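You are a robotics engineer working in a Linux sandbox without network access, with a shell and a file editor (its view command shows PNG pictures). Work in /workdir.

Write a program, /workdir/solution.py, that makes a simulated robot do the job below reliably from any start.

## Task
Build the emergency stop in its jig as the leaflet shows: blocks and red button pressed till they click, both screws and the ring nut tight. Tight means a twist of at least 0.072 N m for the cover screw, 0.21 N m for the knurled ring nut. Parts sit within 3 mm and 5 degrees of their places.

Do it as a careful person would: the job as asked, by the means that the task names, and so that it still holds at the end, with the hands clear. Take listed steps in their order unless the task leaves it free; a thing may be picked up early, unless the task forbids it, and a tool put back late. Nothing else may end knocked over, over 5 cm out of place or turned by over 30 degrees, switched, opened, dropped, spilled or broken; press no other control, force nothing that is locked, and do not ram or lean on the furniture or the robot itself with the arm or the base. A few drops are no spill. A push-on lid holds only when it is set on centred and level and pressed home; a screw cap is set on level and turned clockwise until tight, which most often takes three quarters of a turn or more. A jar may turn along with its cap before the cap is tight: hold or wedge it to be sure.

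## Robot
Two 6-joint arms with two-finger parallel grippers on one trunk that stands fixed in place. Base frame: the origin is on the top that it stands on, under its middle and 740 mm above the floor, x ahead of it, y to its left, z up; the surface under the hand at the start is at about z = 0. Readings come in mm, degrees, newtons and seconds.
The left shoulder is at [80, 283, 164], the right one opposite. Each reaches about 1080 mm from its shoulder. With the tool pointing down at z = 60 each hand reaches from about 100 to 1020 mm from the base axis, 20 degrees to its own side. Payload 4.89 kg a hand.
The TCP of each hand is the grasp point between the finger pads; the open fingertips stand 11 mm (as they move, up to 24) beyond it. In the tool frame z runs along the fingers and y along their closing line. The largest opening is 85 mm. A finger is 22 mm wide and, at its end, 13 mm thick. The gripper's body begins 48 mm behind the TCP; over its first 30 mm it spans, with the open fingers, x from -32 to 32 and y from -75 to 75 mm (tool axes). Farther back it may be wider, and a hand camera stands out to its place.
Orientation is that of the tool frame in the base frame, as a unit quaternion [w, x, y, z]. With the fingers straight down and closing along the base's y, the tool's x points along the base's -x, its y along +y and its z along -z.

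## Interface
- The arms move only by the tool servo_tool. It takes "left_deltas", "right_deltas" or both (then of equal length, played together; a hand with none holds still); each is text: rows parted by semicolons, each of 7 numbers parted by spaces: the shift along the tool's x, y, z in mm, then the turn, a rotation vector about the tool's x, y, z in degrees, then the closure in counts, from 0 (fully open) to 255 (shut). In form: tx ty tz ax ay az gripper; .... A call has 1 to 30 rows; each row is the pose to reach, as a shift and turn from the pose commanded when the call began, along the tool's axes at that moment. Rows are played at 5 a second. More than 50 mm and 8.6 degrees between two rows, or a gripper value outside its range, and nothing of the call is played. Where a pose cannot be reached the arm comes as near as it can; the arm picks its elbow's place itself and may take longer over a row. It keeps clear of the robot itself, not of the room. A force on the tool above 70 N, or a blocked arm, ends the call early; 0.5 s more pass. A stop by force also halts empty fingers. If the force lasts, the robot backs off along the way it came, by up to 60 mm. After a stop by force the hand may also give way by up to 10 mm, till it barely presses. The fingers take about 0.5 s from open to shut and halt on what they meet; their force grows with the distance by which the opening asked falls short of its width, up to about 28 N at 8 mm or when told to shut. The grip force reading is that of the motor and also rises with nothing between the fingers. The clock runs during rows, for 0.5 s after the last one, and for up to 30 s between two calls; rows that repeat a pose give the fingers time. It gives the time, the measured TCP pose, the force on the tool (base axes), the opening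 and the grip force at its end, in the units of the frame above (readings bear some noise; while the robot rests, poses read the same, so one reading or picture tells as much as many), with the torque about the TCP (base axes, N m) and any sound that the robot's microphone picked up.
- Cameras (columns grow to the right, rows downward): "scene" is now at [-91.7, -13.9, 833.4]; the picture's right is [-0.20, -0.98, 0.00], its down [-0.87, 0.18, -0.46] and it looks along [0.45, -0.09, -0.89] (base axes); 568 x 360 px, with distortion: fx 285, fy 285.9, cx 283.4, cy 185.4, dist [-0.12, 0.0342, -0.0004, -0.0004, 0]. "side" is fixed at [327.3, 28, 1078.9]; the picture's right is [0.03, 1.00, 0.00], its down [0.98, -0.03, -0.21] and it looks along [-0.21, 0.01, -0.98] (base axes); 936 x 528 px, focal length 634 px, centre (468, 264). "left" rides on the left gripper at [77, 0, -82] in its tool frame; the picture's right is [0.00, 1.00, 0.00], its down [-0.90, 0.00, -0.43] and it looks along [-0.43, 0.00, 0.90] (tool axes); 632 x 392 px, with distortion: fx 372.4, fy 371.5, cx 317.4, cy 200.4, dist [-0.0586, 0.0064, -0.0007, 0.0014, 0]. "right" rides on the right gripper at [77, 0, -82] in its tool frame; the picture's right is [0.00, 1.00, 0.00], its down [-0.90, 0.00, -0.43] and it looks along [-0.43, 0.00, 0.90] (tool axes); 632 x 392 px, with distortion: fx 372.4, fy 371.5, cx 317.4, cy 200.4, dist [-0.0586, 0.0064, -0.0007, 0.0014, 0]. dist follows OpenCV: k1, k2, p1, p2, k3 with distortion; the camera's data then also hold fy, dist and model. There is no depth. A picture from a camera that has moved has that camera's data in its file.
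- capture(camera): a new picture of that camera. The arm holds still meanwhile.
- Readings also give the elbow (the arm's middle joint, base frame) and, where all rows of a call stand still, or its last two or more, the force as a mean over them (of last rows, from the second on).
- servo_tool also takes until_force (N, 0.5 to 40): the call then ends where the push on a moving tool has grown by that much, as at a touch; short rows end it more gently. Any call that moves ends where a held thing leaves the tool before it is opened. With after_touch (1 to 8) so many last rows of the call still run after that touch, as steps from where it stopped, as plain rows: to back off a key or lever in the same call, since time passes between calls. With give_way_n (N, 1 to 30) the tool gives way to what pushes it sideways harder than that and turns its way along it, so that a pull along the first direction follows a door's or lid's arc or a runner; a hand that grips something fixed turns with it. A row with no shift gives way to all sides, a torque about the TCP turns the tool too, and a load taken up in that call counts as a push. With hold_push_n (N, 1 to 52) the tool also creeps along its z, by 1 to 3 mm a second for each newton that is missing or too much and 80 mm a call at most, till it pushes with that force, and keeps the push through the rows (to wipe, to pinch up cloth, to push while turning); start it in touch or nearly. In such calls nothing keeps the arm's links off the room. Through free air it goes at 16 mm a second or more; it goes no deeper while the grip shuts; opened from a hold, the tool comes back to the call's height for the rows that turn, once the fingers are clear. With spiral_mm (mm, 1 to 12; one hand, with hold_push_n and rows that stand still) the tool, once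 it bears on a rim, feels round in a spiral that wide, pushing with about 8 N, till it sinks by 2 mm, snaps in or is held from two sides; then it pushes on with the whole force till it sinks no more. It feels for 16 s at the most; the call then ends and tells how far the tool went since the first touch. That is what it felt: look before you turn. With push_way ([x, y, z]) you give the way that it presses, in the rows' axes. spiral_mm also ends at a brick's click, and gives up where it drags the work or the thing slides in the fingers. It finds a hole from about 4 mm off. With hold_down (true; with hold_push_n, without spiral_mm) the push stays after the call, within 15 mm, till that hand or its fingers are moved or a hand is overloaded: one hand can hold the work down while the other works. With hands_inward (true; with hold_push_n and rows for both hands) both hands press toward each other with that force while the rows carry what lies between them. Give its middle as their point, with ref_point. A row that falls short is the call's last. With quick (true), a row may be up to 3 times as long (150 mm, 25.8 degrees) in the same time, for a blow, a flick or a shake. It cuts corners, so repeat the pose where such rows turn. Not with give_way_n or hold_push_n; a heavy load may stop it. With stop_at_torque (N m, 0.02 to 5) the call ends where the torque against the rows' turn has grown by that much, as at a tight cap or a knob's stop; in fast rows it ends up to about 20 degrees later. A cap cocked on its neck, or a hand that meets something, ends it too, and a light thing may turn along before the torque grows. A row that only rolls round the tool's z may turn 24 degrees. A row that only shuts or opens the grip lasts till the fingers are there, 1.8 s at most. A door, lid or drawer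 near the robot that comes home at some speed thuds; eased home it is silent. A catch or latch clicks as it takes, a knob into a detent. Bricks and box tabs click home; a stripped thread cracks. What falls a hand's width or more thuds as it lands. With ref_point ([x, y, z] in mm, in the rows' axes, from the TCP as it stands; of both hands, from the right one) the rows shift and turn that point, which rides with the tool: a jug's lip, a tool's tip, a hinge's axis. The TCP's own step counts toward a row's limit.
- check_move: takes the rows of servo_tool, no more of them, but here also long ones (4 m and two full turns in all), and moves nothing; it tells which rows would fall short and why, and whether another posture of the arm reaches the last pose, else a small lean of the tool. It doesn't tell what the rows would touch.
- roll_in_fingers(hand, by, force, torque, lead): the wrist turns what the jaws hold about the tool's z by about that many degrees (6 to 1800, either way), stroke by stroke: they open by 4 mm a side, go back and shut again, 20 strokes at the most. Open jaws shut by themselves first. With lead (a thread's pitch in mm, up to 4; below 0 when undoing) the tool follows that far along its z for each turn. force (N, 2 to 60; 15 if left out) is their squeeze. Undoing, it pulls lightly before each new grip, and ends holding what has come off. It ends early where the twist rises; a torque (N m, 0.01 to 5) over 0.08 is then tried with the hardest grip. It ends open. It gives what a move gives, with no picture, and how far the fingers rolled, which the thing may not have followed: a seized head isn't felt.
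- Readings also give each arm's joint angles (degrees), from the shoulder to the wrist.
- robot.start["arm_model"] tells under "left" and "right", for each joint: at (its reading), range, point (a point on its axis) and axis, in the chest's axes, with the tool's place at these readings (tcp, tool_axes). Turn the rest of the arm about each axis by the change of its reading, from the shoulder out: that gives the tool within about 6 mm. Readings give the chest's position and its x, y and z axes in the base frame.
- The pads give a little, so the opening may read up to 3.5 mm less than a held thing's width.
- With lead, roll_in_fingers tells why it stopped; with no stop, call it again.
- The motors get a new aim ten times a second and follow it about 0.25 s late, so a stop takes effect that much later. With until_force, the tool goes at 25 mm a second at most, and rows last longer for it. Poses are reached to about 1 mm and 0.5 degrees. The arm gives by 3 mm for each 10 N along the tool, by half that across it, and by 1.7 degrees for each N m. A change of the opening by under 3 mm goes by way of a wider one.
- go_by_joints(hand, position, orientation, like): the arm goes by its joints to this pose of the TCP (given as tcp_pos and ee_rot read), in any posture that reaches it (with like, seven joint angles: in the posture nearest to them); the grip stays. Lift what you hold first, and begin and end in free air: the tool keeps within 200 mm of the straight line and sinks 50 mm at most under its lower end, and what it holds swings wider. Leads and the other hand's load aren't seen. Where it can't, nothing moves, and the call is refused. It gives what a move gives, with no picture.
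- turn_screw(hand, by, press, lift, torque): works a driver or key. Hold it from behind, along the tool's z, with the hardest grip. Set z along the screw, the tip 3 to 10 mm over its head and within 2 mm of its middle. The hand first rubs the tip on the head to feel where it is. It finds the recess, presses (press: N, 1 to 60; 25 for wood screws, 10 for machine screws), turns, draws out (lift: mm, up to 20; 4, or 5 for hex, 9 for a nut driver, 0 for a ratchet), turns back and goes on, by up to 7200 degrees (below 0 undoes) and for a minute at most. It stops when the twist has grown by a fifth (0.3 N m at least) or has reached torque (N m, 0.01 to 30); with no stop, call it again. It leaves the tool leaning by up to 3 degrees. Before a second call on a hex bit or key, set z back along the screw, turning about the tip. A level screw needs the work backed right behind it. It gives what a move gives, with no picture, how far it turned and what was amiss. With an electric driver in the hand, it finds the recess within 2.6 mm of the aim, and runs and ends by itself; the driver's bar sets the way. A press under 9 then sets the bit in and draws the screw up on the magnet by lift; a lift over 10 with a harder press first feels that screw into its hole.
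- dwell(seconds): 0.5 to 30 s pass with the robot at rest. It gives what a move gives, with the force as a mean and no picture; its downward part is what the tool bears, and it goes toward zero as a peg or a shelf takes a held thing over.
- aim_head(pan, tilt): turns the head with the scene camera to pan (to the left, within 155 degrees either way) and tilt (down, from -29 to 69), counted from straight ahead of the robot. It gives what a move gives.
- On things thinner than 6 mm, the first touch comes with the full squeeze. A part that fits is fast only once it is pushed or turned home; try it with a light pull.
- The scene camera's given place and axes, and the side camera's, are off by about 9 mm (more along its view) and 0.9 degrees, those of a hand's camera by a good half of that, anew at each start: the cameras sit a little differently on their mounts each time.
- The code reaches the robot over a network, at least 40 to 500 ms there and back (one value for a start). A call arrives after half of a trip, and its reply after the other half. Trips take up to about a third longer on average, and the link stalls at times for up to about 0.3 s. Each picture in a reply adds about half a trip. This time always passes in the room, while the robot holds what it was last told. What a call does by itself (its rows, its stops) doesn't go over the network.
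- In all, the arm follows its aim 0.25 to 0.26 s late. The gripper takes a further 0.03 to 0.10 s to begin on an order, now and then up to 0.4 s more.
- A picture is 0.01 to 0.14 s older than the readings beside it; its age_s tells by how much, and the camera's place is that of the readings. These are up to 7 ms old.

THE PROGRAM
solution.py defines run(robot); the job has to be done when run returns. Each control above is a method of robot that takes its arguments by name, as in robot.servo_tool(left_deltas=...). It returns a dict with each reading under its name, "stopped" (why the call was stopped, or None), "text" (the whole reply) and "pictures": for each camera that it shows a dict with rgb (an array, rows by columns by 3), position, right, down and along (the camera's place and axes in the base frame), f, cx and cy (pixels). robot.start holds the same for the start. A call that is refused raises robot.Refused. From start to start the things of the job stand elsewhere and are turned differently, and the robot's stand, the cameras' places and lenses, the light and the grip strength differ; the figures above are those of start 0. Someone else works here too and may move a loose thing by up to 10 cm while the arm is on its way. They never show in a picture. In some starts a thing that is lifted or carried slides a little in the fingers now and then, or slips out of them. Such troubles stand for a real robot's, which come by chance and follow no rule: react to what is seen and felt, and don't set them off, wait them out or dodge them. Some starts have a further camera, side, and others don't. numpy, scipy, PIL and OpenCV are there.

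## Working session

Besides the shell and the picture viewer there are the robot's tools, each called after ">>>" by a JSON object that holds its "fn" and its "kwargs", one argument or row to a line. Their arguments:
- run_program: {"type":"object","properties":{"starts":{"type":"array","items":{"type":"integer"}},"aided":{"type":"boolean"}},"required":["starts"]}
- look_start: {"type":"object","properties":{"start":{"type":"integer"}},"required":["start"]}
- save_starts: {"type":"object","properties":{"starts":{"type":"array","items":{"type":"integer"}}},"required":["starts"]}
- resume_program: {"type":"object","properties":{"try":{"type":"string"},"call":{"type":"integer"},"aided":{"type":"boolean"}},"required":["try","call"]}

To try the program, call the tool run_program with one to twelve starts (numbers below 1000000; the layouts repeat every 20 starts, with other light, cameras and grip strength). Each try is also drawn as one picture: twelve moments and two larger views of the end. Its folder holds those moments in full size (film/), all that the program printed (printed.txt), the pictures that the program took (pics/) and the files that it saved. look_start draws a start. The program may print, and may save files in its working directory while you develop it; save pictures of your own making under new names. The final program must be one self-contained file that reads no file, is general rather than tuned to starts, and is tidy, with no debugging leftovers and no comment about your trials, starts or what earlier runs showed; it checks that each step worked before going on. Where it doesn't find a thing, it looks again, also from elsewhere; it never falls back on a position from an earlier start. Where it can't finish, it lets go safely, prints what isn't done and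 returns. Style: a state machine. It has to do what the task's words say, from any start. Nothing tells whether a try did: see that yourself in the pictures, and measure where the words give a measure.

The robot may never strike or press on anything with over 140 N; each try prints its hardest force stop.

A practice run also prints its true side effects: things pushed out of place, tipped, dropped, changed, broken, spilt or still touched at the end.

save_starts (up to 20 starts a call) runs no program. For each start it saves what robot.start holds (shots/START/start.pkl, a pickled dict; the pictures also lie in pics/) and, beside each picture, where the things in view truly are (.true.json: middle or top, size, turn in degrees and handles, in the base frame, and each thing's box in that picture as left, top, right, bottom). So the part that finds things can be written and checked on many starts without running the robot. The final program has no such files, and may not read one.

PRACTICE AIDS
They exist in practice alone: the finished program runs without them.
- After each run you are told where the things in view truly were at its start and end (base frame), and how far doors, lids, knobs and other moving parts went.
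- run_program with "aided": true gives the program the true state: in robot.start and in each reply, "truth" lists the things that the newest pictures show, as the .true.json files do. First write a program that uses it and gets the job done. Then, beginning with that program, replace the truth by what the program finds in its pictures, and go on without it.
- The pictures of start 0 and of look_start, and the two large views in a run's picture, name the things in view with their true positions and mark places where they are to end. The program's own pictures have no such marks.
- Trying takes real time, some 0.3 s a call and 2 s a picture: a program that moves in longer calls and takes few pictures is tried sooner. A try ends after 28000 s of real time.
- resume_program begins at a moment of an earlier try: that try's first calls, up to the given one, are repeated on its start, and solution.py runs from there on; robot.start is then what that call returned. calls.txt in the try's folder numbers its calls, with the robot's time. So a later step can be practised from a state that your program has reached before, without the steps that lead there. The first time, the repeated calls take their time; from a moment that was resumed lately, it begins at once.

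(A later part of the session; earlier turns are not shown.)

```bash
cd /workdir; cat src/f_grips.py src/i_driver.py
```

```text
# ------------------------------------------------------------------- grips

HOVER = 75.0        # the hand looks at a thing from this far behind its grip
STAND_OFF = 85.0    # from this far back a hand closes in on a thing in the other one
SPARE = 18.0        # so much wider than a thing the fingers open, where there is room
LEANS = (0, 8, -8, 16, -16, 28, -28, 45, -45, 55, -55)


@dataclass
class Pinch:
    """Where the pads close on a shape."""
    point: tuple
    width: float
    depth: float            # how far beyond the TCP that point then lies
    axis: int = None        # the shape's axis along which they close; None if it is round
    cost: float = 0.0


PINCHES = {
    CONTACT: [Pinch((0, y, 33), 32, 16, 0) for y in (5, -5)]    # off the middle, to spare its neighbour
    + [Pinch((x, 0, 33), 14, 17, 1, 45 + 0.8 * abs(x)) for x in (0, 8, -8)],
    TERMINAL: [Pinch((0, y, 33), 38, 15.5, 0, 0.8 * abs(y)) for y in (0, 4, -4)]
    + [Pinch((x, 0, 33), 12, 17, 1, 45 + 0.8 * abs(x)) for x in (0, 10, -10)],
    COVER: [Pinch((x, 0, 22), 58, 10, 1, 0.8 * abs(x)) for x in (0, 12, -12, 25, -25)],
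    SCREW: [Pinch((0, 0, 42), 9, 13)],
    RING: [Pinch((0, 0, 2), 54, 17.5)],
    NUT: [Pinch((0, 0, 6.5), 32, 19)],
    BUTTON: [Pinch((0, 0, 28), 40, 15.5)],
    DRIVER: [Pinch((0, 0, 140), 31.5, 11), Pinch((0, 0, 132), 30.5, 11, cost=25),   # the handle has six sides
             Pinch((0, 0, 112), 24, 12, cost=60)],
}
PINCHES_LYING = {       # these leave the usual place free for the other hand
    CONTACT: [Pinch((0, 0, 9), 32, 16, 0, 10), Pinch((0, 0, 9), 14, 17, 1, 10)],
    TERMINAL: [Pinch((0, 0, 9), 38, 15.5, 0, 10), Pinch((0, 0, 9), 12, 17, 1, 10)],
    COVER: [Pinch((40 * sx, 0, 17), 58, 10, 1, 10) for sx in BOTH]
    + [Pinch((44 * sx, 12 * sy, 17), 34, 12, 2, 10) for sx in BOTH for sy in BOTH],
    SCREW: [Pinch((0, 0, 14), 4.8, 21, cost=10), Pinch((0, 0, 6), 4.8, 21, cost=40)]
    + [Pinch((0, y, 22), 44, 19, 2, 80 + 2 * abs(y)) for y in (0, 6, -6)],
    DRIVER: [Pinch((0, 0, 86), 5.8, 16, cost=110), Pinch((0, 0, 180), 31.5, 11, cost=110)],
}
TOPPLING = (0, 70, 0)
WAYS_DOWN = {**RESTS, RING: [STANDING, TOPPLING, UPSIDE_DOWN], NUT: [STANDING, ON_END, UPSIDE_DOWN],
             BUTTON: [(0, 60, 0), TOPPLING, UPSIDE_DOWN]}


@dataclass(eq=False)
class Grip:
    """One way to take a thing, and the tool's pose where the thing is to go."""
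    tool: Pose
    width: float
    opening: float
    cost: float
    rough: bool = False
    arm: Arm = None
    end: Pose = None

    @property
    def hover(self):
        return self.tool.shifted(-HOVER * self.tool.R[:, 2])


def lean_of(tool):
    return 180 - tool.tilt


def closing_lines(thing, pinch):
    """The directions along which the jaws can close on the thing, as level as it allows."""
    if pinch.axis is None and abs(thing.pose.R[2, 2]) > 0.99:
        return [toward(thing.pose.yaw + angle) for angle in range(0, 360, 15)]
    line = unit(np.cross(UP, thing.pose.R[:, 2])) if pinch.axis is None else thing.pose.R[:, pinch.axis]
    return [line, -line] if abs(line[2]) < 0.7 else []


def tip_corners(opening):
    return [(x, y * (opening / 2 + 16), fingertip(opening)) for x in (-11, 11) for y in BOTH]


def grips_on(thing):
    grips, thin = [], thing.top - thing.ground < 10
    for pinch in PINCHES[thing.shape] + PINCHES_LYING.get(thing.shape, []) * thing.lying:
        tips = tip_corners(pinch.width)
        for line, lean in itertools.product(closing_lines(thing, pinch), LEANS):
            tool = pointing_down(thing.pose.apply(pinch.point), bearing(line) - 90, lean)
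            tool = tool.turned(swing(tool.R[:, 1], line))
            tool = tool.shifted(-pinch.depth * tool.R[:, 2])
            lift = max(0.0, thing.ground + (0.2 if thin else 1.5) - tool.apply(tips)[:, 2].min())
            cost = pinch.cost + 1.5 * lean_of(tool) + 3 * lift
            if thin and lean:   # only the pads' lowest corners reach down to it
                corners = sorted(tool.apply(tips), key=lambda tip: tip[2])[:2]
                tool = tool.shifted((thing.pose.apply(pinch.point) - np.mean(corners, axis=0)) * (1 - UP))
            if lift < fingertip(pinch.width) - pinch.depth + 11:
                grips += [Grip(tool.raised(lift), pinch.width, pinch.width + spare, cost + extra)
                          for spare, extra in ((SPARE, 0), (SPARE / 2, 20))]
    return grips


def rough_grips(thing):
    """Grips from any side on whatever part of the thing then lies between the pads."""
    cloud, grips = thing.pose.apply(thing.shape.cloud), []
    for yaw, lean in itertools.product(range(0, 360, 15), (0, 20, -20, 40, -40)):
        frame = pointing_down(thing.middle, yaw, lean)
        x, y, z = frame.inv().apply(cloud).T
        for aside, reach in itertools.product(np.linspace(x.min() - 2, x.max() + 2, 7), (6, 11, 20, 32)):
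            tip = z[np.abs(x - aside) < 11].min(initial=np.inf) + reach
            inner, outer = [(np.abs(x - aside) < 11 + margin) & (z < tip + margin) for margin in (-2, 1)]
            if not inner.any() or not 2 < np.ptp(y[outer]) < 72:
                continue
            low, high = y[outer].min(), y[outer].max()
            touching = [np.c_[x, z][outer & (np.abs(y - side) < 1.5)] for side in (low, high)]
            askew, taper = norm(touching[0][:, None] - touching[1]).min(), high - low - np.ptp(y[inner])
            tool = frame @ Pose(vec(aside, (low + high) / 2, tip - fingertip(high - low)), np.eye(3))
            if taper < 3 and askew < 3 + 0.3 * (high - low) and tool.apply(tip_corners(high - low))[:, 2].min() > 0.2:
                cost = abs(lean) + 0.5 * abs(aside) + 3 * askew + 15 * taper + 150 / reach
                grips += [Grip(tool, high - low, min(5 * math.ceil((high - low + spare) / 5), 85), cost + extra, True)
                          for spare, extra in ((SPARE, 0), (6, 20))]
    return grips


def strain(arm, poses, tool, without=()):
    """A cost for each pose: infinite where the arm cannot stand, small where it has ample room."""
    own, bench = arm.own_room(poses, tool).min(1), arm.bench_room(poses, tool, without)
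    bar = MAST_BAR.gap(*arm.body(poses, tool)[3])
    cost = np.maximum(25 - own, 0) + 2 * np.maximum(6 - bench, 0) + 0.5 * np.clip(-bar, 0, 30)
    return np.where((own > 0) & (bench > 0), cost, np.inf)


def crowding(arm, poses, tool):
    """A cost for the room that the other arm can leave to this one at these poses."""
    gaps = [g for _, g in arm.partner.parking(arm.body(poses, tool))]
    return max(0.0, PARKED_GAP - max(gaps)) if gaps else np.inf


def reachable_grips(arms, thing, grips):
    """The grips that one of the arms can take, cheapest first."""
    found = []
    for arm, opening in itertools.product(arms, {g.opening for g in grips}):
        some, tool = [g for g in grips if g.opening == opening], tool_spheres(opening)
        costs = np.max([strain(arm, [g.tool.shifted(-back * g.tool.R[:, 2]) for g in some], tool, [thing])
                        for back in (0, 25, HOVER)], axis=0)
        fits = thing.gap(arm.body([g.tool for g in some], tool)[3]) > 0
        found += [replace(g, arm=arm, cost=g.cost + cost + 0.02 * norm(g.tool.p - arm.aim.p))
                  for g, cost, ok in zip(some, costs, fits) if ok and cost < np.inf]
    return sorted(found, key=lambda g: g.cost)


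def sweep_strain(arm, poses, tool, without=()):
    """A cost for the room that the hand has to roll both ways from each pose."""
    return np.sum([np.minimum(strain(arm, [q.turned(angle * UP) for q in poses], tool, without), 40)
                   for angle in (-90, -45, 45, 90)], axis=0)


def ending_at(seats, sweeping=False):
    """A function that gives the best tool pose that brings a load to one of the seats (pose, cost), and its cost."""
    def ending(arm, load):
        ends = [(seat @ load.pose.inv(), cost) for seat, cost in seats]
        ends = [(end, cost) for end, cost in ends if lean_of(end) < 60]
        if not ends:
            return None, np.inf
        poses, tool = [end for end, _ in ends], tool_spheres(load.width + 8)
        costs = np.max([strain(arm, [q.raised(h) for q in poses], tool, [load.thing]) for h in (0, 60)], axis=0)
        costs += np.minimum(strain(arm, poses, tool_spheres(load.width - 2), [load.thing]), 60)
        costs += [cost + 1.5 * lean_of(end) for end, cost in ends]
        if sweeping:
            costs += 0.3 * sweep_strain(arm, poses, tool, [load.thing])
        return poses[np.argmin(costs)], costs.min()
    return ending


def choose_grip(arms, thing, grips, ending, shunned):
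    """The cheapest of the grips with which an arm can take the thing and bring it to its end, or None."""
    best, first = None, np.inf
    for grip in reachable_grips(arms, thing, grips):
        if best and (grip.cost > best.cost - 10 or grip.cost > first + 45):
            break
        if any(g.arm is grip.arm and g.tool.angle_to(grip.tool) < 12 and norm(g.tool.p - grip.tool.p) < 30
               for g in shunned):
            continue
        end, cost = ending(grip.arm, Load(thing, grip.tool.inv() @ thing.pose, grip.width))
        cost += grip.cost
        if cost < (best.cost if best else np.inf):
            cost += crowding(grip.arm, [grip.tool, grip.hover], tool_spheres(grip.opening))
            cost += crowding(grip.arm, [end, end.raised(60)], tool_spheres(grip.opening))
            if cost < (best.cost if best else np.inf):
                first, best = min(first, grip.cost), replace(grip, end=end, cost=cost)
    return best


def upright_holds(arm, thing, ending):
    """The ways (load, cost) in which the arm could hold the thing from above and bring it to its end."""
    model, holds = replace(thing, pose=upright(z=100), ground=0.0), []
    for grip in grips_on(model):
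        if grip.cost < 1 and abs(wrap(grip.tool.yaw, 90)) < 1:
            load = Load(thing, grip.tool.inv() @ model.pose, grip.width)
            load.end, cost = ending(arm, load)
            holds += [(load, cost)] if cost < np.inf else []
    return holds


def hands_gap(one, other):
    """The least gap between two hands that hold a thing like this, while either of them is open."""
    apart, gaps = one.pose @ other.pose.inv(), []
    for a, b in ((SPARE, 0), (0, SPARE)):
        centres, radii = gripper_spheres(other.width + b)
        gaps.append(gap(gripper_spheres(one.width + a), (apart.apply(centres), radii)))
    return min(gaps)


def meeting(giver, load, hold):
    """A hand's best pose for passing its load on (hold: as the other hand is to have it), and its cost."""
    taker, apart = giver.partner, hold.pose @ load.pose.inv()
    if hands_gap(load, hold) < 0 or abs(apart.R[2, 2]) > 0.9:
        return None, np.inf
    across, up = unit(UP - apart.R[:, 2]), -unit(UP + apart.R[:, 2])
    taking = [Pose(vec(x, y, z), turn((yaw - 90 * SIDE[taker.hand]) * UP) @ [across, np.cross(up, across), up])
              for x in (220, 300, 380) for y in (-90, 0, 90) for z in (170, 260, 340) for yaw in (0, 30, -30)]
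    giving, tools = [q @ apart for q in taking], [tool_spheres(held.width + SPARE) for held in (hold, load)]
    costs = np.array([0.03 * norm(q.p - giver.aim.p) + 2 * max(lean_of(q) - 50, 0) for q in giving])
    for arm, poses, tool in zip((taker, giver), (taking, giving), tools):
        costs += np.max([strain(arm, [q.shifted(-back * q.R[:, 2]) for q in poses], tool, [load.thing])
                         for back in (0, STAND_OFF)], axis=0)
    room = np.minimum(arms_gap(taker.body(taking, tools[0]), giver.body(giving, tools[1]), -np.inf),
                      giver.bench_room(giving, tool_spheres(load.width, load), [load.thing]) - 2 * FREE_GAP)
    costs += np.where(room > 5, 3 * np.maximum(12 - room, 0), np.inf)
    return giving[np.argmin(costs)], costs.min()


def best_meeting(giver, load, holds):
    """Among the other hand's holds (load, cost): the giver's pose, the cost and the hold that suit best."""
    best = None, np.inf, None
    for hold, extra in holds[giver.partner]:
        pose, cost = meeting(giver, load, hold)
        cost += extra + 4 * max(5 - hands_gap(load, hold), 0)
        if cost < best[1]:
            best = pose, cost, hold
    return best


def turning_poses(arm, point, tool, without=()):
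    """Upright poses at the point from which the hand can roll, with their costs, best first."""
    poses = [pointing_down(point, yaw) for yaw in range(0, 360, 15)]
    costs = np.max([strain(arm, [q.raised(h) for q in poses], tool, without) for h in (0, 50)], axis=0)
    costs += sweep_strain(arm, poses, tool, without) + [0.03 * arm.aim.angle_to(q) for q in poses]
    costs += 100 * (np.abs(arm.skeleton(poses).roll) > ROLL_LIMIT - 94)
    costs += 0.1 * norm(point - arm.aim.p) + crowding(arm, [poses[np.argmin(costs)]], tool)
    return [(poses[i], costs[i]) for i in np.argsort(costs) if costs[i] < np.inf]


def home_seats(thing):
    """Seats (pose, cost) at the place where the thing was first picked up."""
    return [(thing.home @ upright(yaw=spin), 0.0) for spin in range(0, 360, int(thing.shape.period) or 15)]


def resting_places(rig, thing, axes):
    """Seats (pose, cost), tilted like these axes, at the roomiest places among the arms and the other things."""
    others = [t for t in rig.standing() if t is not thing]
    bases = np.array([arm.base * (1 - UP) for arm in rig.arms.values()])
    outline = np.vstack([bases] + [t.pose.apply(t.shape.corners) for t in others if t.shape is not LEAFLET])
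    hull = cv2.convexHull(outline[:, :2].astype(np.float32))
    spots = np.array([(x, y, 20.0) for x in range(-100, 500, 20) for y in range(-400, 401, 20)
                      if cv2.pointPolygonTest(hull, (x, y), True) > 15])
    dots = spots[:, None], np.zeros(1)
    room = np.min([t.gap(dots) for t in others] + [gap(dots, MAST) - 30, gap(dots, (bases, np.full(2, 170)))], axis=0)
    spins = range(0, 360, 180 if thing.shape.period else 90)
    rests = [resting(thing.shape, axes @ turn(spin * UP)) for spin in spins]
    return [(upright(*spots[i, :2], 5, yaw) @ rest, max(80 - room[i], 0))
            for i in np.argsort(-room)[:16:4] for yaw in range(0, 360, 45) for rest in rests]


# ------------------------------------------------------------- screwdriver

FROM_BEHIND = Pose(vec(0, 0, 181.5), np.diag([1.0, -1.0, -1.0]))     # the driver in the hand that works it
HANDLE = 33.0
SCREW_TWIST = 0.135
STROKES = 10


class Screwdriver:
    """One hand lifts the driver from the bench, the other takes it from behind and works it."""

    def __init__(self, hands, thing, heads):
        self.hands, self.rig, self.thing, self.heads = hands, hands.rig, thing, heads
        self.length = None      # from the working hand's TCP to the tip

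    @property
    def holder(self):
        return self.rig.holder(self.thing)

    def hold(self):
        """Gets the driver into the hand that is to work it; gives that arm."""
        if self.holder is None:
            holds = {}
            for arm in self.rig.arms.values():
                options = [turning_poses(arm, head + FROM_BEHIND.p, tool_spheres(HANDLE)) for head in self.heads]
                cost = 0.2 * sum(o[0][1] for o in options) if all(options) else np.inf
                holds[arm] = [(Load(self.thing, FROM_BEHIND, HANDLE), cost)]
            self.length = self.hands.fetch(self.thing, None, holds).load.pose.p[2]
        return self.holder

    def put_back(self):
        """Lays the driver down where it was found."""
        driver, scout = self.thing, self.hands.scout
        for _ in range(3):
            arm = self.holder
            if arm is None:
                if driver.pose is None:
                    scout.locate(driver)
                if driver.at_home:
                    return
                arm = self.hands.fetch(driver, ending_at(home_seats(driver)))
            elif arm.load.pose.R[2, 2] < -0.9:
                arm = self.hands.pass_on(arm, {arm.partner: self.holds_for_home(arm.partner) + [(arm.load.before, 90)]})
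            self.hands.put_away(arm)
            scout.confirm(arm.look(), driver)
        raise Failed("the screwdriver does not stay in its place")

    def holds_for_home(self, arm):
        """The ways (load, cost) in which the arm could hold the driver to lay it down at its place."""
        model = replace(self.thing, pose=self.thing.home)
        grips, holds = reachable_grips([arm], model, grips_on(model)), []
        for width in {grip.width for grip in grips}:
            for grip in [g for g in grips if g.width == width][:4]:
                holds += [(Load(self.thing, grip.tool.inv() @ model.pose @ upright(yaw=spin), width), grip.cost)
                          for spin in range(0, 360, 90)]
        return holds

    def effort(self, arm):
        """The clockwise twist that the hand gives and the weight that it bears, as means of several readings."""
        readings = []
        for _ in range(5):
            self.rig.call("dwell", seconds=0.5)
            readings.append((arm.read("wrist_torque")[2], -arm.force[2]))
        return np.mean(readings, axis=0)

    def keep_length(self, arm):
        """A picture tells the tip's direction better than its distance: moves it along the line of sight."""
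        pose, eye = arm.load.pose, arm.mount.p
        tip = eye + (pose.p - eye) * (self.length - eye[2]) / (pose.p[2] - eye[2])
        arm.load.pose = Pose(tip, turn(swing(pose.p, tip)) @ pose.R)

    def tighten(self, head):
        """Turns a screw (head: the top of its head, in the case's frame) till it is tight."""
        arm, case = self.hold(), self.hands.case

        def tool_at(point, yaw):
            """The pose with the tip at the point and the TCP right above it."""
            tip = arm.load.pose.p
            return pointing_down(point + norm(tip) * UP, yaw) @ Pose(0 * UP, turn(swing(tip, UP)))

        options = turning_poses(arm, case.pose.apply(head) + FROM_BEHIND.p, tool_spheres(HANDLE))
        if not options:
            raise Failed("the driver cannot be brought over the screw")
        yaw = options[0][0].yaw + 180
        arm.travel(tool_at(case.pose.apply(head) + 26 * UP, yaw + 50), [options[0][0].turned(-90 * UP)])
        idle = self.effort(arm)
        for offset in scatter(STROKES, 0.4):
            point = self.hands.line_up(arm).apply(head) + offset
            self.keep_length(arm)
            arm.touch(tool_at(point + 16 * UP, yaw + 50))
            if arm.touch(arm.aim.raised(-28), 3, 1.5):
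                self.length = arm.pose.p[2] - point[2] - 1
                self.keep_length(arm)
                tight = self.turn(arm, idle[0])
                self.draw_out(arm, idle[1])
                if tight:
                    return
            arm.line(arm.aim.raised(14))
            arm.line(tool_at(point + 22 * UP, yaw + 50))
        raise Failed("the driver gets no hold in the screw")

    def turn(self, arm, idle):
        """With the tip on the head: presses and turns clockwise; tells whether the twist has got there."""
        pressing = {"hold_push_n": 9, "push_way": list(-arm.aim.R[2])}
        start, slack = arm.aim, True
        stroke = min(138.0, arm.skeleton([start]).roll[0] + ROLL_LIMIT - 4)
        for _ in range(25):
            steps = np.arange(2.0, min(61 if slack else 5, stroke - start.angle_to(arm.aim)), 2)
            if not len(steps) or norm((arm.aim.p - start.p)[:2]) > 8:
                break
            options = {"stop_at_torque": 0.07} if slack else {}
            slack &= not arm.send([arm.aim.turned(-a * UP) for a in steps], **pressing, **options)
            stuck = "out of reach" in self.rig.readings["text"]
            twist = self.effort(arm)[0] - idle
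            slack &= twist < 0.05
            if twist > SCREW_TWIST or stuck:
                return twist > SCREW_TWIST
        return False

    def draw_out(self, arm, idle):
        """Lifts the tip out of the recess; a tip that is still twisted sticks and would take the case along."""
        low = arm.pose
        for _ in range(4):
            low = low.turned(3 * UP)
            arm.line(low, 6, rest=1)
            arm.line(low.raised(6), 2)
            if self.effort(arm)[1] < idle + 1:
                return
            arm.touch(low, 6, 1.5)
        raise Failed("the driver sticks in the screw")
```

```bash
cd /workdir; cat src/h_hands.py
```

```text
# ---------------------------------------------------------------- handling

@dataclass
class Seat:
    """Where a part goes, in the case's frame, and what it meets on the way there."""
    pose: Pose
    rim: float              # it bears this far above the seat if it misses the opening
    hover: float            # from this far above the seat it is lined up
    push: float             # how hard it is pressed in
    clicks: bool = False
    thread: float = 0.0     # it stops this far above the seat till it is screwed down
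    slack: float = 2.5      # within this of its stop it counts as in
    slides: bool = False    # it may be slid round on the rim to find the opening


def scatter(count, pitch=0.6):
    """Level offsets that spread evenly round an aim, nearest first."""
    return [pitch * math.sqrt(k) * toward(137.5 * k) for k in range(count)]


class Hands:
    """Takes things, sets them down and fits them into the case."""

    def __init__(self, rig, scout, case):
        self.rig, self.scout, self.case = rig, scout, case

    def take(self, thing, ending, rough=False):
        """Picks the thing up so that it can be brought to its end; gives the arm, or None if there is no grip."""
        shunned, misses = [], 0
        for _ in range(8):
            if thing.pose is None:
                self.scout.locate(thing)
            thing.rough |= misses > 2
            if misses > 2 or thing.rough and not rough:
                return None
            grips, planned = rough_grips(thing) if rough else grips_on(thing), thing.pose
            grip = choose_grip(self.scout.free_arms(), thing, grips, ending, shunned)
            if grip is None:
                if thing.doubt <= 1:
                    return None
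                self.scout.examine(thing)
                continue
            arm = grip.arm
            arm.opening = grip.opening
            if not succeeds(arm.travel, grip.hover, [grip.tool]):
                shunned.append(grip)
                continue
            view = arm.look()
            self.scout.confirm(view, thing)
            if (thing.pose is None or norm(thing.middle - planned.apply(thing.shape.middle)) > 5
                    or thing.pose.angle_to(planned) > 8 or self.scout.neighbour_moved(view, thing)):
                continue
            if self.grasp(thing, replace(grip, tool=thing.pose @ planned.inv() @ grip.tool)):
                return arm
            shunned.append(grip)
            misses += 1
            if misses > 1:
                self.scout.examine(thing)
        raise Failed(f"the {thing.name} could not be picked up")

    def grasp(self, thing, grip):
        """From the hover down to the thing and up again with it; tells whether it is in the hand."""
        arm, thing.home = grip.arm, thing.home or thing.pose
        load = Load(thing, grip.tool.inv() @ thing.pose, grip.width, grip.end, grip.rough)
        if self.close_on(arm, grip.tool, load):
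            arm.line(arm.aim.raised(45), 10)
            return True
        arm.open(grip.opening)
        arm.line(grip.hover)
        return False

    @staticmethod
    def close_on(arm, tool, load):
        """Feels its way to the tool pose and shuts; tells whether the fingers have met the load."""
        if arm.touch(tool, 4):
            return False
        arm.settle(tool)
        if tool.apply(tip_corners(load.width))[:, 2].min() < load.thing.ground + 0.5:
            arm.line(arm.aim.raised(-1.5))      # keeps the fingertips from riding up on a thin thing
        miss = tool.inv().apply(arm.pose.p) * (1, 0, 1)
        arm.open(0)
        if not (arm.width > 1.5 if load.rough else -3.5 < arm.width - load.width < 2.5):
            return False
        arm.load = replace(load, pose=load.pose.shifted(-miss), width=arm.width)
        return True

    def fetch(self, thing, ending, holds=None):
        """Gets the thing into a hand that can bring it to its end, and gives that arm.  A thing that lies is
        passed from hand to hand (holds: how each may have it then); one that rests badly is first moved."""
        if self.rig.holder(thing):
            self.put_away(self.rig.holder(thing))
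        for _ in range(5):
            if thing.pose is None or thing.doubt > 2 and not self.scout.examine(thing):
                self.scout.locate(thing)
            if thing.lying and not (thing.shape.two_faced and thing.pose.tilt > 135):
                holds = holds or {arm: upright_holds(arm, thing, ending) for arm in self.rig.arms.values()}
                arm = self.take(thing, lambda arm, load: best_meeting(arm, load, holds)[:2])
                if arm:
                    return self.pass_on(arm, holds)
            arm = ending and self.take(thing, ending)
            if arm:
                return arm
            if not self.rearrange(thing):
                self.scout.disbelieve(thing)
                break
        raise Failed(f"no hand can bring the {thing.name} to its place")

    def rearrange(self, thing):
        """Moves a thing to a free place, if it can into a way of resting that is known; tells whether it could."""
        for tilt in WAYS_DOWN[thing.shape] + [None]:
            places = resting_places(self.rig, thing, turn(tilt) if tilt else thing.pose.R)
            arm = self.take(thing, ending_at(places), rough=not tilt)
            if arm:
                self.set_down(arm, arm.load.end @ arm.load.pose)
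                return True
        return False

    def pass_on(self, giver, holds):
        """Passes the load to the other hand and gives that arm."""
        taker, load = giver.partner, giver.load
        pose, _, hold = best_meeting(giver, load, holds)
        if hold is None:
            raise Failed(f"the hands find no place to pass the {load.thing.name} on")
        taker.opening = hold.width + SPARE
        giver.travel(pose)
        self.measure_load(giver)
        away = np.sign(hold.pose.inv().p[2] - load.pose.inv().p[2])
        shifted = [replace(hold, pose=hold.pose @ upright(z=-away * z), before=load) for z in range(0, 13, 2)]
        hold = next((h for h in shifted if hands_gap(load, h) > 2), shifted[0])
        tool = giver.pose @ load.pose @ hold.pose.inv()
        back = tool.shifted(-STAND_OFF * tool.R[:, 2])
        taker.go(back)
        if not self.close_on(taker, tool, hold):
            taker.open(hold.width + SPARE)
            taker.line(back)
            raise Failed(f"the {load.thing.name} could not be passed from hand to hand")
        giver.load = None
        giver.open(load.width + SPARE)
        giver.back_off(STAND_OFF)
        taker.open(0)
        return taker

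    @staticmethod
    def measure_load(arm, in_doubt=False):
        """Looks how the thing sits in the fingers; gives the view.
        A screw's tip is easily mistaken for a hole behind it, so it is searched for only in doubt."""
        view, load = arm.look(), arm.load
        arm.check_load()
        load.pose = fit_held(view, load.thing.shape, load.pose, in_doubt or load.thing.shape is not SCREW)[0]
        return view

    def set_down(self, arm, pose):
        """Brings the load to this pose, lowers it till it bears and lets go."""
        arm.travel((pose @ arm.load.pose.inv()).raised(45))
        self.measure_load(arm)
        end = pose @ arm.load.pose.inv()
        if not arm.touch(end.raised(8)):
            arm.touch(end.raised(-14), step=1.5)
        arm.load.thing.ground, arm.load.thing.trail = 0.0, pose.p * (1 - UP)
        self.let_go(arm)

    def put_away(self, arm):
        """Sets the load down where it was first found, or else at a free place."""
        thing = arm.load.thing
        ways = [(turn(tilt), 200) for tilt in WAYS_DOWN[thing.shape]] + [((arm.aim @ arm.load.pose).R, 400)]
        places = [(q, extra + cost) for axes, extra in ways for q, cost in resting_places(self.rig, thing, axes)]
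        for lift in (0, 5, 10):     # the fingertips may stand out beyond the load
            end, cost = ending_at([(q.raised(lift), cost) for q, cost in home_seats(thing) + places])(arm, arm.load)
            if cost < np.inf:
                return self.set_down(arm, end @ arm.load.pose)
        raise Failed(f"there is no place to set the {thing.name} down")

    @staticmethod
    def let_go(arm, back=50.0):
        load, arm.load = arm.load, None
        load.thing.pose, load.thing.doubt = arm.pose @ load.pose, 3.0
        arm.open(min(load.width + (50 if load.rough else 9), 85))
        arm.back_off(back)

    def assembly(self):
        """The shape of the case with what has been fitted to it."""
        shape = CASE
        for part in self.rig.things:
            if part.fitted:
                shape = shape.carrying(part.shape, self.case.pose.inv() @ part.pose)
        return shape

    def line_up(self, arm, in_doubt=False):
        """Measures the load and the case in one picture; gives the case's pose as this hand sees it."""
        view, load = self.measure_load(arm, in_doubt), arm.load
        held = Thing(load.thing.name, load.thing.shape, view.tool @ load.pose)
        if held.shape is RING and load.thing.trail is not None and not lettered(view, held.pose):
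            self.wrong_side_up(load)
        sighting = Sighting(view, self.assembly(), lambda x: (view.pose, slid(self.case.pose, x)), [held])
        x, agreement = best_fit(sighting, (0.4, 0.4, 0.3), [np.zeros(3)])
        return slid(self.case.pose, x) if agreement > 0.4 else self.case.pose

    @staticmethod
    def wrong_side_up(load):
        load.pose = load.thing.shape.turned_over(load.pose)
        raise Failed(f"the {load.thing.name} is upside down")

    def insert(self, arm, seat, place):
        """Lowers the load into its seat (place: the seat's pose, turned the way that the hand holds it).
        Where it bears on the rim, it is lifted and tried a little aside."""
        arm.travel((self.case.pose @ place @ arm.load.pose.inv()).raised(seat.hover))
        sunk = 0
        for attempt in range(5):
            end = self.line_up(arm, attempt > 2) @ place @ arm.load.pose.inv()
            arm.line(end.raised(seat.hover))
            if self.feel_in(arm, seat, end, scatter(8, 0.6 + 0.15 * attempt)):
                if arm.load.thing.shape is not NUT or arm.pose.p[2] > end.p[2] + seat.thread - 3:
                    return
                sunk += 1       # upside down, it passes over the start of the thread
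            arm.draw_up(end.p[2] + seat.hover)
            if sunk > 1:
                self.wrong_side_up(arm.load)
        raise Failed(f"the {arm.load.thing.name} does not go into its place")

    def feel_in(self, arm, seat, end, offsets):
        """Tries one offset from the end pose after another; tells whether the load has got down."""
        clear, bottom = end.raised(seat.rim + 3), end.p[2] + seat.thread
        if arm.touch(clear):
            clear = clear.at_height(arm.aim.p[2] + 3)
        for k, offset in enumerate(offsets):
            arm.line(clear.shifted(offset))
            if self.press_in(arm, seat, bottom) or (seat.slides and k % 4 == 2 and self.slide_in(arm, seat, bottom)):
                return True
            arm.draw_up(clear.p[2])
        return False

    def press_in(self, arm, seat, bottom):
        """Presses the load straight down, harder once it is past the rim; tells whether it has got down."""
        clicks = self.rig.clicks
        for push in (seat.push, 2 * seat.push):
            arm.touch(arm.aim.at_height(bottom - 3 - 0.4 * push), push, 1.5)
            height = arm.pose.p[2] - bottom
            if height + seat.thread > seat.rim - 2.5 or (self.rig.clicks > clicks if seat.clicks else height < 2.5):
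                break
        return height < seat.slack or (seat.clicks and self.rig.clicks > clicks)

    @staticmethod
    def slide_in(arm, seat, bottom):
        """Feels round on the rim in a spiral till the load sinks; tells whether it has got down."""
        arm.send([arm.aim] * 2, hold_push_n=seat.push, spiral_mm=3, push_way=list(-arm.aim.R[2]))
        return arm.pose.p[2] - bottom < seat.slack

    def press_home(self, block):
        """Presses on a block's top with the fingertips, which leave its plunger and its neighbours free."""
        opening = 12.0
        point = block.pose.apply(40 * UP) + 2.5 * unit((block.pose.p - self.case.pose.p) * (1 - UP))
        tools = [(pointing_down(point + (fingertip(opening) + 5) * UP, block.pose.yaw + side + askew), abs(askew))
                 for side in (90, -90) for askew in (0, 8, -8, 20, -20)]
        grips = reachable_grips(self.scout.free_arms(), block, [Grip(q, opening, opening, 5 * a) for q, a in tools])
        for grip in sorted(grips, key=lambda g: g.cost + 0.05 * g.arm.aim.angle_to(g.tool))[:4]:
            arm, over = grip.arm, grip.tool.raised(20)
            arm.opening = opening
            if norm(arm.aim.p - over.p) < 30 and arm.aim.angle_to(over) < 30 or succeeds(arm.travel, over):
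                arm.settle(over)
                arm.touch(grip.tool)
                arm.touch(grip.tool.raised(-16), 18, 1.5)
                height = arm.pose.p[2] - fingertip(opening) - point[2]
                arm.line(over, 10)
                if abs(height) < 1.8:
                    return
        raise Missing(block)

    def stand_over(self, point, opening):
        """Brings an open hand upright to the point, with room to roll; gives the arm and its pose."""
        tool = tool_spheres(opening)
        options = [(cost, arm, pose) for arm in self.scout.free_arms()
                   for pose, cost in turning_poses(arm, point, tool)[:2]]
        for _, arm, pose in sorted(options, key=lambda option: option[0]):
            arm.opening = opening
            if succeeds(arm.travel, pose.raised(45), [pose.turned(a * UP) for a in (-90, 0, 90)]):
                if not arm.touch(pose.raised(3), 4):
                    return arm, pose
                arm.line(pose.raised(45))
        raise Failed("no hand can stand upright over the thread")

    def screw_down(self, part, point, width, pitch, angle, torque):
        """Rolls a screw or nut down with the fingers, by that angle at the most;
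        tells whether the twist has twice stopped them at the same place."""
        arm, pose = self.stand_over(point, width + 10)
        rolled, stops = 0.0, []
        for _ in range(20):
            if rolled > angle - 10 or len(stops) == 2:
                break
            arm.settle(pose)
            reply = self.rig.call("roll_in_fingers", hand=arm.hand, by=min(360.0, angle - rolled),
                                  force=15, torque=torque, lead=pitch)
            arm.take_aim()
            arm.open(width + 10)
            rolled += reply["fingers rolled"]
            stops = stops[:reply["fingers rolled"] < 45] + [reply["stopped"]] * bool(reply["stopped"])
        arm.line(pose.raised(55))
        if stops and "nothing" in stops[-1] and rolled < 360:
            raise Missing(part)
        return len(stops) == 2 and "twist" in stops[-1]
```

```bash
cd /workdir; cat src/j_job.py; cat dev/harness.py
```

```text
# --------------------------------------------------------------------- job

class Step(Enum):
    SURVEY = "finding the jig"
    CALIBRATE = "calibrating the hand cameras"
    INVENTORY = "finding the parts"
    FIRST_CONTACT = "the first contact block"
    SECOND_CONTACT = "the second contact block"
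    TERMINAL = "the terminal block"
    PRESS_BLOCKS = "pressing the blocks home"
    COVER = "the cover"
    FIRST_SCREW = "setting in the first screw"
    RUN_FIRST_SCREW = "running the first screw down"
    SECOND_SCREW = "setting in the second screw"
    RUN_SECOND_SCREW = "running the second screw down"
    TIGHTEN_FIRST_SCREW = "tightening the first screw"
    TIGHTEN_SECOND_SCREW = "tightening the second screw"
    RETURN_DRIVER = "putting the screwdriver back"
    RING = "the legend ring"
    NUT = "setting on the ring nut"
    TIGHTEN_NUT = "tightening the ring nut"
    BUTTON = "the red button"
    INSPECT = "the last look at the switch"
    DONE = "done"


STEPS = list(Step)
PARTS = {   # name: (shape, seat)
    "first contact block": (CONTACT, Seat(upright(9, 0, 10, 90), rim=6, hover=52, push=12, clicks=True)),
    "second contact block": (CONTACT, Seat(upright(-9, 0, 10, 90), rim=6, hover=52, push=12, clicks=True)),
    "terminal block": (TERMINAL, Seat(upright(31, 0, 10, 90), rim=6, hover=52, push=12, clicks=True)),
    "cover": (COVER, Seat(upright(z=30), rim=4, hover=40, push=10)),
    "first screw": (SCREW, Seat(upright(49, 0, 24), rim=40, hover=54, push=3, thread=10, slack=8)),
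    "second screw": (SCREW, Seat(upright(-49, 0, 24), rim=40, hover=54, push=3, thread=10, slack=8)),
    "legend ring": (RING, Seat(upright(z=64), rim=16, hover=32, push=4, slack=11.5, slides=True)),
    "ring nut": (NUT, Seat(upright(z=68), rim=12, hover=28, push=5, thread=4.5, slides=True)),
    "red button": (BUTTON, Seat(upright(z=67.5), rim=12.5, hover=28, push=16, clicks=True)),
}
BLOCKS = (CONTACT, TERMINAL)
ATTEMPTS = 5
FINGER_TWIST, NUT_TWIST = 0.07, 0.32
RUN_DOWN = 2070.0       # so far the fingers turn a screw; then its head is too low for them


class Job:
    """The state machine: a step that fails is tried again after the hands have been made safe."""

    def __init__(self, robot):
        self.jig, self.case = Thing("jig", JIG), Thing("case", CASE)
        self.tray, self.driver = Thing("tray", TRAY), Thing("screwdriver", DRIVER)
        self.parts = {name: Thing(name, shape) for name, (shape, _) in PARTS.items()}
        self.rig = Rig(robot, [self.jig, self.case, self.tray, self.driver, *self.parts.values()])
        self.scout = Scout(self.rig)
        self.hands = Hands(self.rig, self.scout, self.case)
        self.screwdriver, self.views = None, []
        self.step = Step.SURVEY

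    @property
    def actions(self):
        """For each step: the method that does it and its arguments."""
        return {
            Step.SURVEY: (self.survey,),
            Step.CALIBRATE: (self.calibrate,),
            Step.INVENTORY: (self.inventory,),
            Step.FIRST_CONTACT: (self.fit, "first contact block"),
            Step.SECOND_CONTACT: (self.fit, "second contact block"),
            Step.TERMINAL: (self.fit, "terminal block"),
            Step.PRESS_BLOCKS: (self.press_blocks,),
            Step.COVER: (self.fit, "cover"),
            Step.FIRST_SCREW: (self.fit, "first screw"),
            Step.RUN_FIRST_SCREW: (self.run_down, "first screw"),
            Step.SECOND_SCREW: (self.fit, "second screw"),
            Step.RUN_SECOND_SCREW: (self.run_down, "second screw"),
            Step.TIGHTEN_FIRST_SCREW: (self.tighten_screw, "first screw"),
            Step.TIGHTEN_SECOND_SCREW: (self.tighten_screw, "second screw"),
            Step.RETURN_DRIVER: (self.return_driver,),
            Step.RING: (self.fit, "legend ring"),
            Step.NUT: (self.fit, "ring nut"),
            Step.TIGHTEN_NUT: (self.tighten_nut,),
            Step.BUTTON: (self.fit, "red button"),
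            Step.INSPECT: (self.inspect,),
        }

    def act(self):
        """Does the work of the present step."""
        action, *arguments = self.actions[self.step]
        action(*arguments)

    def run(self):
        try:
            self.work()
        except OutOfTime:
            print("The job takes too long.")
            self.make_safe()
        self.withdraw()
        if self.step is Step.DONE:
            print("The emergency stop is built.")
        else:
            print("Not done: " + ", ".join(step.value for step in STEPS[STEPS.index(self.step):-1]) + ".")

    def work(self):
        failures = Counter()
        while self.step is not Step.DONE and failures[self.step] < ATTEMPTS:
            try:
                self.act()
            except Failed as failure:
                print(f"Trouble with {self.step.value}: {failure}")
                failures[self.step] += 1
                self.make_safe()
                if isinstance(failure, Missing):
                    failure.part.lose(failure.part.middle)
                    self.step = next(s for s, a in self.actions.items() if a == (self.fit, failure.part.name))
            else:
                self.step = STEPS[STEPS.index(self.step) + 1]

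    def make_safe(self):
        """Empties the hands: what they hold goes back to where it was taken."""
        for arm in self.rig.arms.values():
            try:
                if arm.load and arm.load.thing is self.driver:
                    self.screwdriver.put_back()
                elif arm.load:
                    self.hands.put_away(arm)
            except Failed as failure:
                print(f"Trouble with emptying the {arm.hand} hand: {failure}")

    def withdraw(self):
        """Lets go of everything and takes the hands up, clear of the work."""
        for arm in self.rig.arms.values():
            try:
                if arm.load:
                    arm.touch(arm.aim.at_height(0))
                    self.hands.let_go(arm)
                arm.opening = max(arm.opening, 30.0)
                if arm.aim.p[2] < 250:
                    arm.go(arm.aim.at_height(250))
            except Failed as failure:
                print(f"Trouble with withdrawing the {arm.hand} hand: {failure}")

    # The steps.

    def survey(self):
        for arm in self.rig.arms.values():
            arm.line(arm.aim.at_height(430), 40)
        self.views = []
        for view in self.scout.overviews():
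            self.views.append(view)
            if len(self.views) >= 4 and self.scout.spot(self.views, self.jig) and self.place_leaflet(15.0):
                self.rig.floor, self.jig.doubt = 70.0, 15.0
                return
        raise Failed("the jig or the leaflet is nowhere to be seen")

    def place_leaflet(self, doubt):
        pose = find_leaflet(self.views, self.jig)
        if pose is not None:
            back = pose.turned(180 * UP, pose.apply(LEAFLET.solids[0].z1 * UP))
            self.rig.things[:] = [t for t in self.rig.things if t.shape is not LEAFLET]
            self.rig.things += [Thing("leaflet", LEAFLET, side, doubt=doubt) for side in (pose, back)]
        return pose is not None

    def calibrate(self):
        (self.jig.pose, ways), (_, others) = [self.scout.calibrate(arm, self.jig) for arm in self.rig.arms.values()]
        (one, _), (other, _) = max(zip(ways, others), key=lambda pair: pair[0][1] + pair[1][1])
        self.case.pose = one.turned(wrap(other.yaw - one.yaw) / 2 * UP).shifted((other.p - one.p) / 2)
        self.jig.doubt = 0.0

    def inventory(self):
        self.place_leaflet(5.0)
        things = [t for t in (self.tray, self.driver, *self.parts.values()) if t.shape is not SCREW]
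        for thing in things:
            if thing.pose is None:
                self.scout.spot(self.views, thing)
        for thing in things:
            if thing.pose is None:
                self.scout.locate(thing)
        screws = [t for t in self.parts.values() if t.shape is SCREW]
        for view in self.scout.closeups(self.tray.middle):
            if all([screw.pose is not None or self.scout.spot([view], screw, self.tray.middle) for screw in screws]):
                break
        self.rig.floor, self.views = 0.0, []

    def fit(self, name):
        """Sets a part into its place, unless it is there already, and looks whether it sits right."""
        part, seat = self.parts[name], PARTS[name][1]
        if part.fitted:
            return
        if part.pose is None:
            self.scout.locate(part)
        place = self.case.pose @ seat.pose
        there = norm(part.middle - place.apply(part.shape.middle)) < 2 and part.pose.tilt < 3
        arm = None if there else self.set_in(part, seat)
        part.pose, part.doubt, part.fitted = place, 0.0, True
        if seat.thread or self.seated(part, arm):
            return
        if part.shape not in BLOCKS:
            raise Missing(part)
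        self.hands.press_home(part)

    def set_in(self, part, seat):
        """Takes a part, lowers it into its seat and lets go; gives the arm that did it."""
        yaws = range(0, 360, int(part.shape.period) or 30)
        seats = [(self.case.pose @ seat.pose @ upright(yaw=yaw), 0.0) for yaw in yaws]
        if not part.shape.period and not seat.thread:       # lettering keeps its direction if it can
            seats = [(q, 60.0) for q, _ in seats] + [(Pose(seats[0][0].p, turn(part.pose.yaw * UP)), 0.0)]
        arm = self.hands.fetch(part, ending_at([(q.raised(seat.thread + 1), c) for q, c in seats], seat.thread > 0))
        yaw = (self.case.pose.inv() @ arm.load.end @ arm.load.pose).yaw - seat.pose.yaw
        self.hands.insert(arm, seat, seat.pose @ upright(yaw=yaw - wrap(yaw, 180) if part.shape.period else yaw))
        succeeds(self.hands.let_go, arm)
        return arm

    def seated(self, part, arm=None):
        """Looks whether a part stands at the height of its seat."""
        covers = [self.case] + [t for t in self.parts.values() if t.fitted and t is not part]
        needed = 0.45       # a view must agree better than those that have said otherwise
        for view in itertools.chain([arm.look()] if arm else [], self.scout.closeups(part.middle, (170, 220))):
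            height, agreement = fit_height(view, part.shape, part.pose, covers)
            if -3.5 < height < 2 and agreement > needed:
                return True
            needed = max(needed, agreement)
        return False

    def press_blocks(self):
        """Setting a block in can unlatch its neighbour, so each one is pressed once more."""
        for part in reversed(self.parts.values()):
            if part.shape in BLOCKS:
                self.hands.press_home(part)

    def run_down(self, name):
        screw = self.parts[name]
        self.hands.screw_down(screw, screw.pose.apply(66 * UP), 9, 0.8, RUN_DOWN, FINGER_TWIST)

    def tighten_screw(self, name):
        heads = {n: seat.pose.apply(44 * UP) for n, (shape, seat) in PARTS.items() if shape is SCREW}
        if self.screwdriver is None:
            self.screwdriver = Screwdriver(self.hands, self.driver, self.case.pose.apply(list(heads.values())))
        self.screwdriver.tighten(heads[name])

    def return_driver(self):
        self.screwdriver.put_back()

    def tighten_nut(self):
        nut = self.parts["ring nut"]
        if not self.hands.screw_down(nut, nut.pose.apply(29 * UP), 32, 1.5, 6 * 360, NUT_TWIST):
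            raise Failed("the ring nut does not get tight")

    def inspect(self):
        for name in ("cover", "red button"):
            if not self.seated(self.parts[name]):
                raise Failed(f"the {name} is not seen in its seat")


def run(robot):
    Job(robot).run()


# ---- development harness
import pickle,time,traceback,os,sys
np.set_printoptions(precision=1,suppress=True,linewidth=200)
LOG=open('log.txt','w'); T0=time.time(); N=[0]; PIC=[0]; JOB=[None]; TRUTH={}
def log(*a):
    import builtins; builtins.print(*a,file=LOG,flush=True)
_print=print
def print(*a): _print(*a); log('PRINT',*a)
def tyaw(q): return round(bearing((turn(-swing(-UP,q.R[:,2]))@q.R@DOWNWARD)[:,0]))
def extra(o):
    skip=('left_','right_','chest','head','t:','left joints','right joints','taken','truth')
    return ' | '.join(l[:260] for l in o['text'].split('\n') if l and not l.startswith(skip))
_call=Rig.call
def call(self,control,**kw):
    N[0]+=1
    try: o=_call(self,control,**kw)
    except Blocked as e: log('  REFUSED',e,kw); raise
    h=kw.get('hand') or kw.get('camera') or next((h for h in SIDE if h+'_deltas' in kw),None)
    if control=='capture':
        PIC[0]+=1; a=self.arms[h]
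        pickle.dump(dict(hand=h,picture=o['pictures'][h],truth=o.get('truth'),mount=(a.mount.p,a.mount.R),load=a.load and (a.load.thing.name,a.load.pose.p,a.load.pose.R),readings={k:v for k,v in self.readings.items() if k not in('pictures','truth','arm_model')}),open(f'p{PIC[0]:03d}.pkl','wb'))
        TRUTH['now']=o.get('truth') or []
        log(f'  #{N[0]} pic p{PIC[0]:03d} {h}')
    elif h:
        a=self.arms[h]; q=a.pose; opt={k:v for k,v in kw.items() if not k.endswith('deltas') and k not in('hand','push_way')}
        log(f"  #{N[0]} t{o['t']:.0f} {control[:5]} {h[0]} n{kw.get(h+'_deltas','').count(';')+1} {q.p} y{tyaw(q)} l{lean_of(q):.1f} F{a.force} w{a.width} g{a.read('gripper_force'):.0f}",opt or '',extra(o))
    return o
Rig.call=call
NAMES={'contact':'contact block','terminal':'terminal block','cover':'switch cover','screw ':'cover screw','ring nut':'nut','legend':'legend','button':'button','screwdriver':'driver'}
def truth_of(name,near):
    key=next((v for k,v in NAMES.items() if k in name+' '),name)
    C=[t for t in TRUTH.get('now',[]) if key in t['name'] and not(key=='screw' and 'driver' in t['name'])]
    if not C: return ''
    t=min(C,key=lambda t:norm(np.array(t['centre'])-near)); return f"TRUE {np.array(t['centre'])} y{t['yaw']} t{t.get('tilt')} err {near-np.array(t['centre'])}"
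def wrapfn(owner,name,after):
    f=getattr(owner,name) if owner else globals()[name]
    def g(*a,**k):
        r=f(*a,**k); after(r,*a,**k); return r
    if owner: setattr(owner,name,g)
    else: globals()[name]=g
def _spot(r,self,views,thing,near=None): log(' spot',thing.name,r and (thing.middle,round(thing.pose.yaw),round(thing.pose.tilt)))
wrapfn(Scout,'spot',_spot)
def _finds(r,self,views,thing,near=None):
    if near is None or r==[] and False: log('  finds',thing.name,[(round(f.overlap,2),round(f.agreement,2)) for f in r[:3]])
wrapfn(Scout,'finds',_finds)
def _conf(r,self,view,thing): log(' confirm',thing.name,thing.pose and f'{thing.middle} y{thing.pose.yaw:.1f} t{thing.pose.tilt:.0f} {truth_of(thing.name,thing.middle)}')
wrapfn(Scout,'confirm',_conf)
wrapfn(Scout,'examine',lambda r,self,thing: log(' examine',thing.name,thing.pose and f'{thing.middle} y{thing.pose.yaw:.1f} t{thing.pose.tilt:.0f} {"ROUGH"*thing.rough} {truth_of(thing.name,thing.middle)}'))
_examine=Scout.examine
def examine(self,thing): log(' spot',thing.name,(thing.middle,round(thing.pose.yaw),round(thing.pose.tilt))); return _examine(self,thing)
Scout.examine=examine
wrapfn(Scout,'neighbour_moved',lambda r,*a: r and log(' NEIGHBOUR MOVED'))
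def _held(r,view,shape,pose,search):
    t=view.arm.load.thing; w=view.tool@r[0]
    log(f' held {t.name} d{r[0].apply(shape.middle)-pose.apply(shape.middle)} rot{rotvec_of(r[0].R@pose.R.T)} a{r[1]:.2f} at{r[0].p} tilt {w.tilt:.1f}',truth_of(t.name,w.apply(shape.middle)))
wrapfn(None,'fit_held',_held)
wrapfn(None,'fit_height',lambda r,*a: log(f' height {r[0]:.1f} a{r[1]:.2f}'))
wrapfn(Hands,'line_up',lambda r,self,arm,*a: log(" case",np.round(r.p-self.case.pose.p,2).tolist(),round(r.yaw-self.case.pose.yaw,2)))
def _grip(g,arms,thing,*a): log(' grip',thing.name,g and f'{g.arm.hand} y{tyaw(g.tool)} l{lean_of(g.tool):.0f} w{g.width} o{g.opening} c{g.cost:.0f}{" ROUGH"*g.rough} end {g.end.p} y{tyaw(g.end)} l{lean_of(g.end):.0f}')
wrapfn(None,'choose_grip',_grip)
wrapfn(Screwdriver,'effort',lambda r,self,arm: log(f' twist {r[0]:.3f} wt {r[1]:.1f} tip {arm.load.pose.p}',[t['yaw'] for t in self.rig.readings.get('truth',[]) if 'cover screw' in t['name']]))
wrapfn(Scout,'calibrate',lambda r,self,arm,jig: log(' calib',arm.hand,arm.mount.p,r[0].p,[(round(q.yaw,1),round(a,2)) for q,a in r[1]]))
_succeeds=succeeds
def succeeds(move,*a):
    try: move(*a)
    except Blocked as e: log('  blocked:',e); return False
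    return True
SHAPES=dict(JIG=JIG,CASE=CASE,TRAY=TRAY,CONTACT=CONTACT,TERMINAL=TERMINAL,COVER=COVER,SCREW=SCREW,RING=RING,NUT=NUT,BUTTON=BUTTON,DRIVER=DRIVER,LEAFLET=LEAFLET)
CLASSES=[Pose,Solid,Shape,Thing,View,Load,Arm,Rig,Scout,Hands,Screwdriver,Job]
class Pk(pickle.Pickler):
    def persistent_id(s,o):
        for k,v in SHAPES.items():
            if o is v: return k
        for c in CLASSES:
            if o is c: return c.__name__
        if isinstance(o,type(JOB[0].act)): return repr(o.__name__)
        if isinstance(o,Step): return 'Step.'+o.name
        if o is JOB[0].rig.robot: return 'robot'
def load_job(f,robot):
    class U(pickle.Unpickler):
        def persistent_load(s,k): return robot if k=='robot' else eval(k)
    return U(open(f,'rb')).load()
_act=Job.act
def act(self):
    log(f"STEP {self.step.name} call {N[0]} t{self.rig.readings['t']:.0f} real {time.time()-T0:.0f}")
    if self.step.name==globals().get('STOP_AT'): raise SystemExit
    if not self.views:
        r=self.rig.readings; self.rig.readings={k:v for k,v in r.items() if k!='pictures'}
        Pk(open(f'job_{N[0]:04d}_{self.step.name}.pkl','wb')).dump(self)
    _act(self)
Job.act=act
def run(robot):
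    if globals().get('RESUME'):
        job=load_job(RESUME,robot); job.rig.readings.update(robot.start); job.rig.deadline=robot.start['t']+1500; [a.take_aim() for a in job.rig.arms.values()]; N[0]=int(os.path.basename(RESUME).split('_')[1])
    else: job=Job(robot); pickle.dump(robot.start,open('start.pkl','wb'))
    JOB[0]=job; job.rig.deadline=min(job.rig.deadline,2300)
    if globals().get('FROM_STEP'): job.step=Step[FROM_STEP]
    try: job.run()
    except SystemExit: pass
    except Exception: log(traceback.format_exc()); _print(traceback.format_exc()[-400:])
    log(f"END call {N[0]} t{job.rig.readings['t']:.0f} real {time.time()-T0:.0f}")
_press=Hands.press_in
def press_in(self,arm,seat,bottom):
    l=arm.load; goal=self.case.pose@seat.pose; e0=(arm.pose@l.pose).p-goal.p
    r=_press(self,arm,seat,bottom); e=(arm.pose@l.pose).p-goal.p
    log(f' TAP {l.thing.name} {r} from {e0} to {e} tool{arm.pose.R.T@(e*(1-UP))}')
    return r
Hands.press_in=press_in
```

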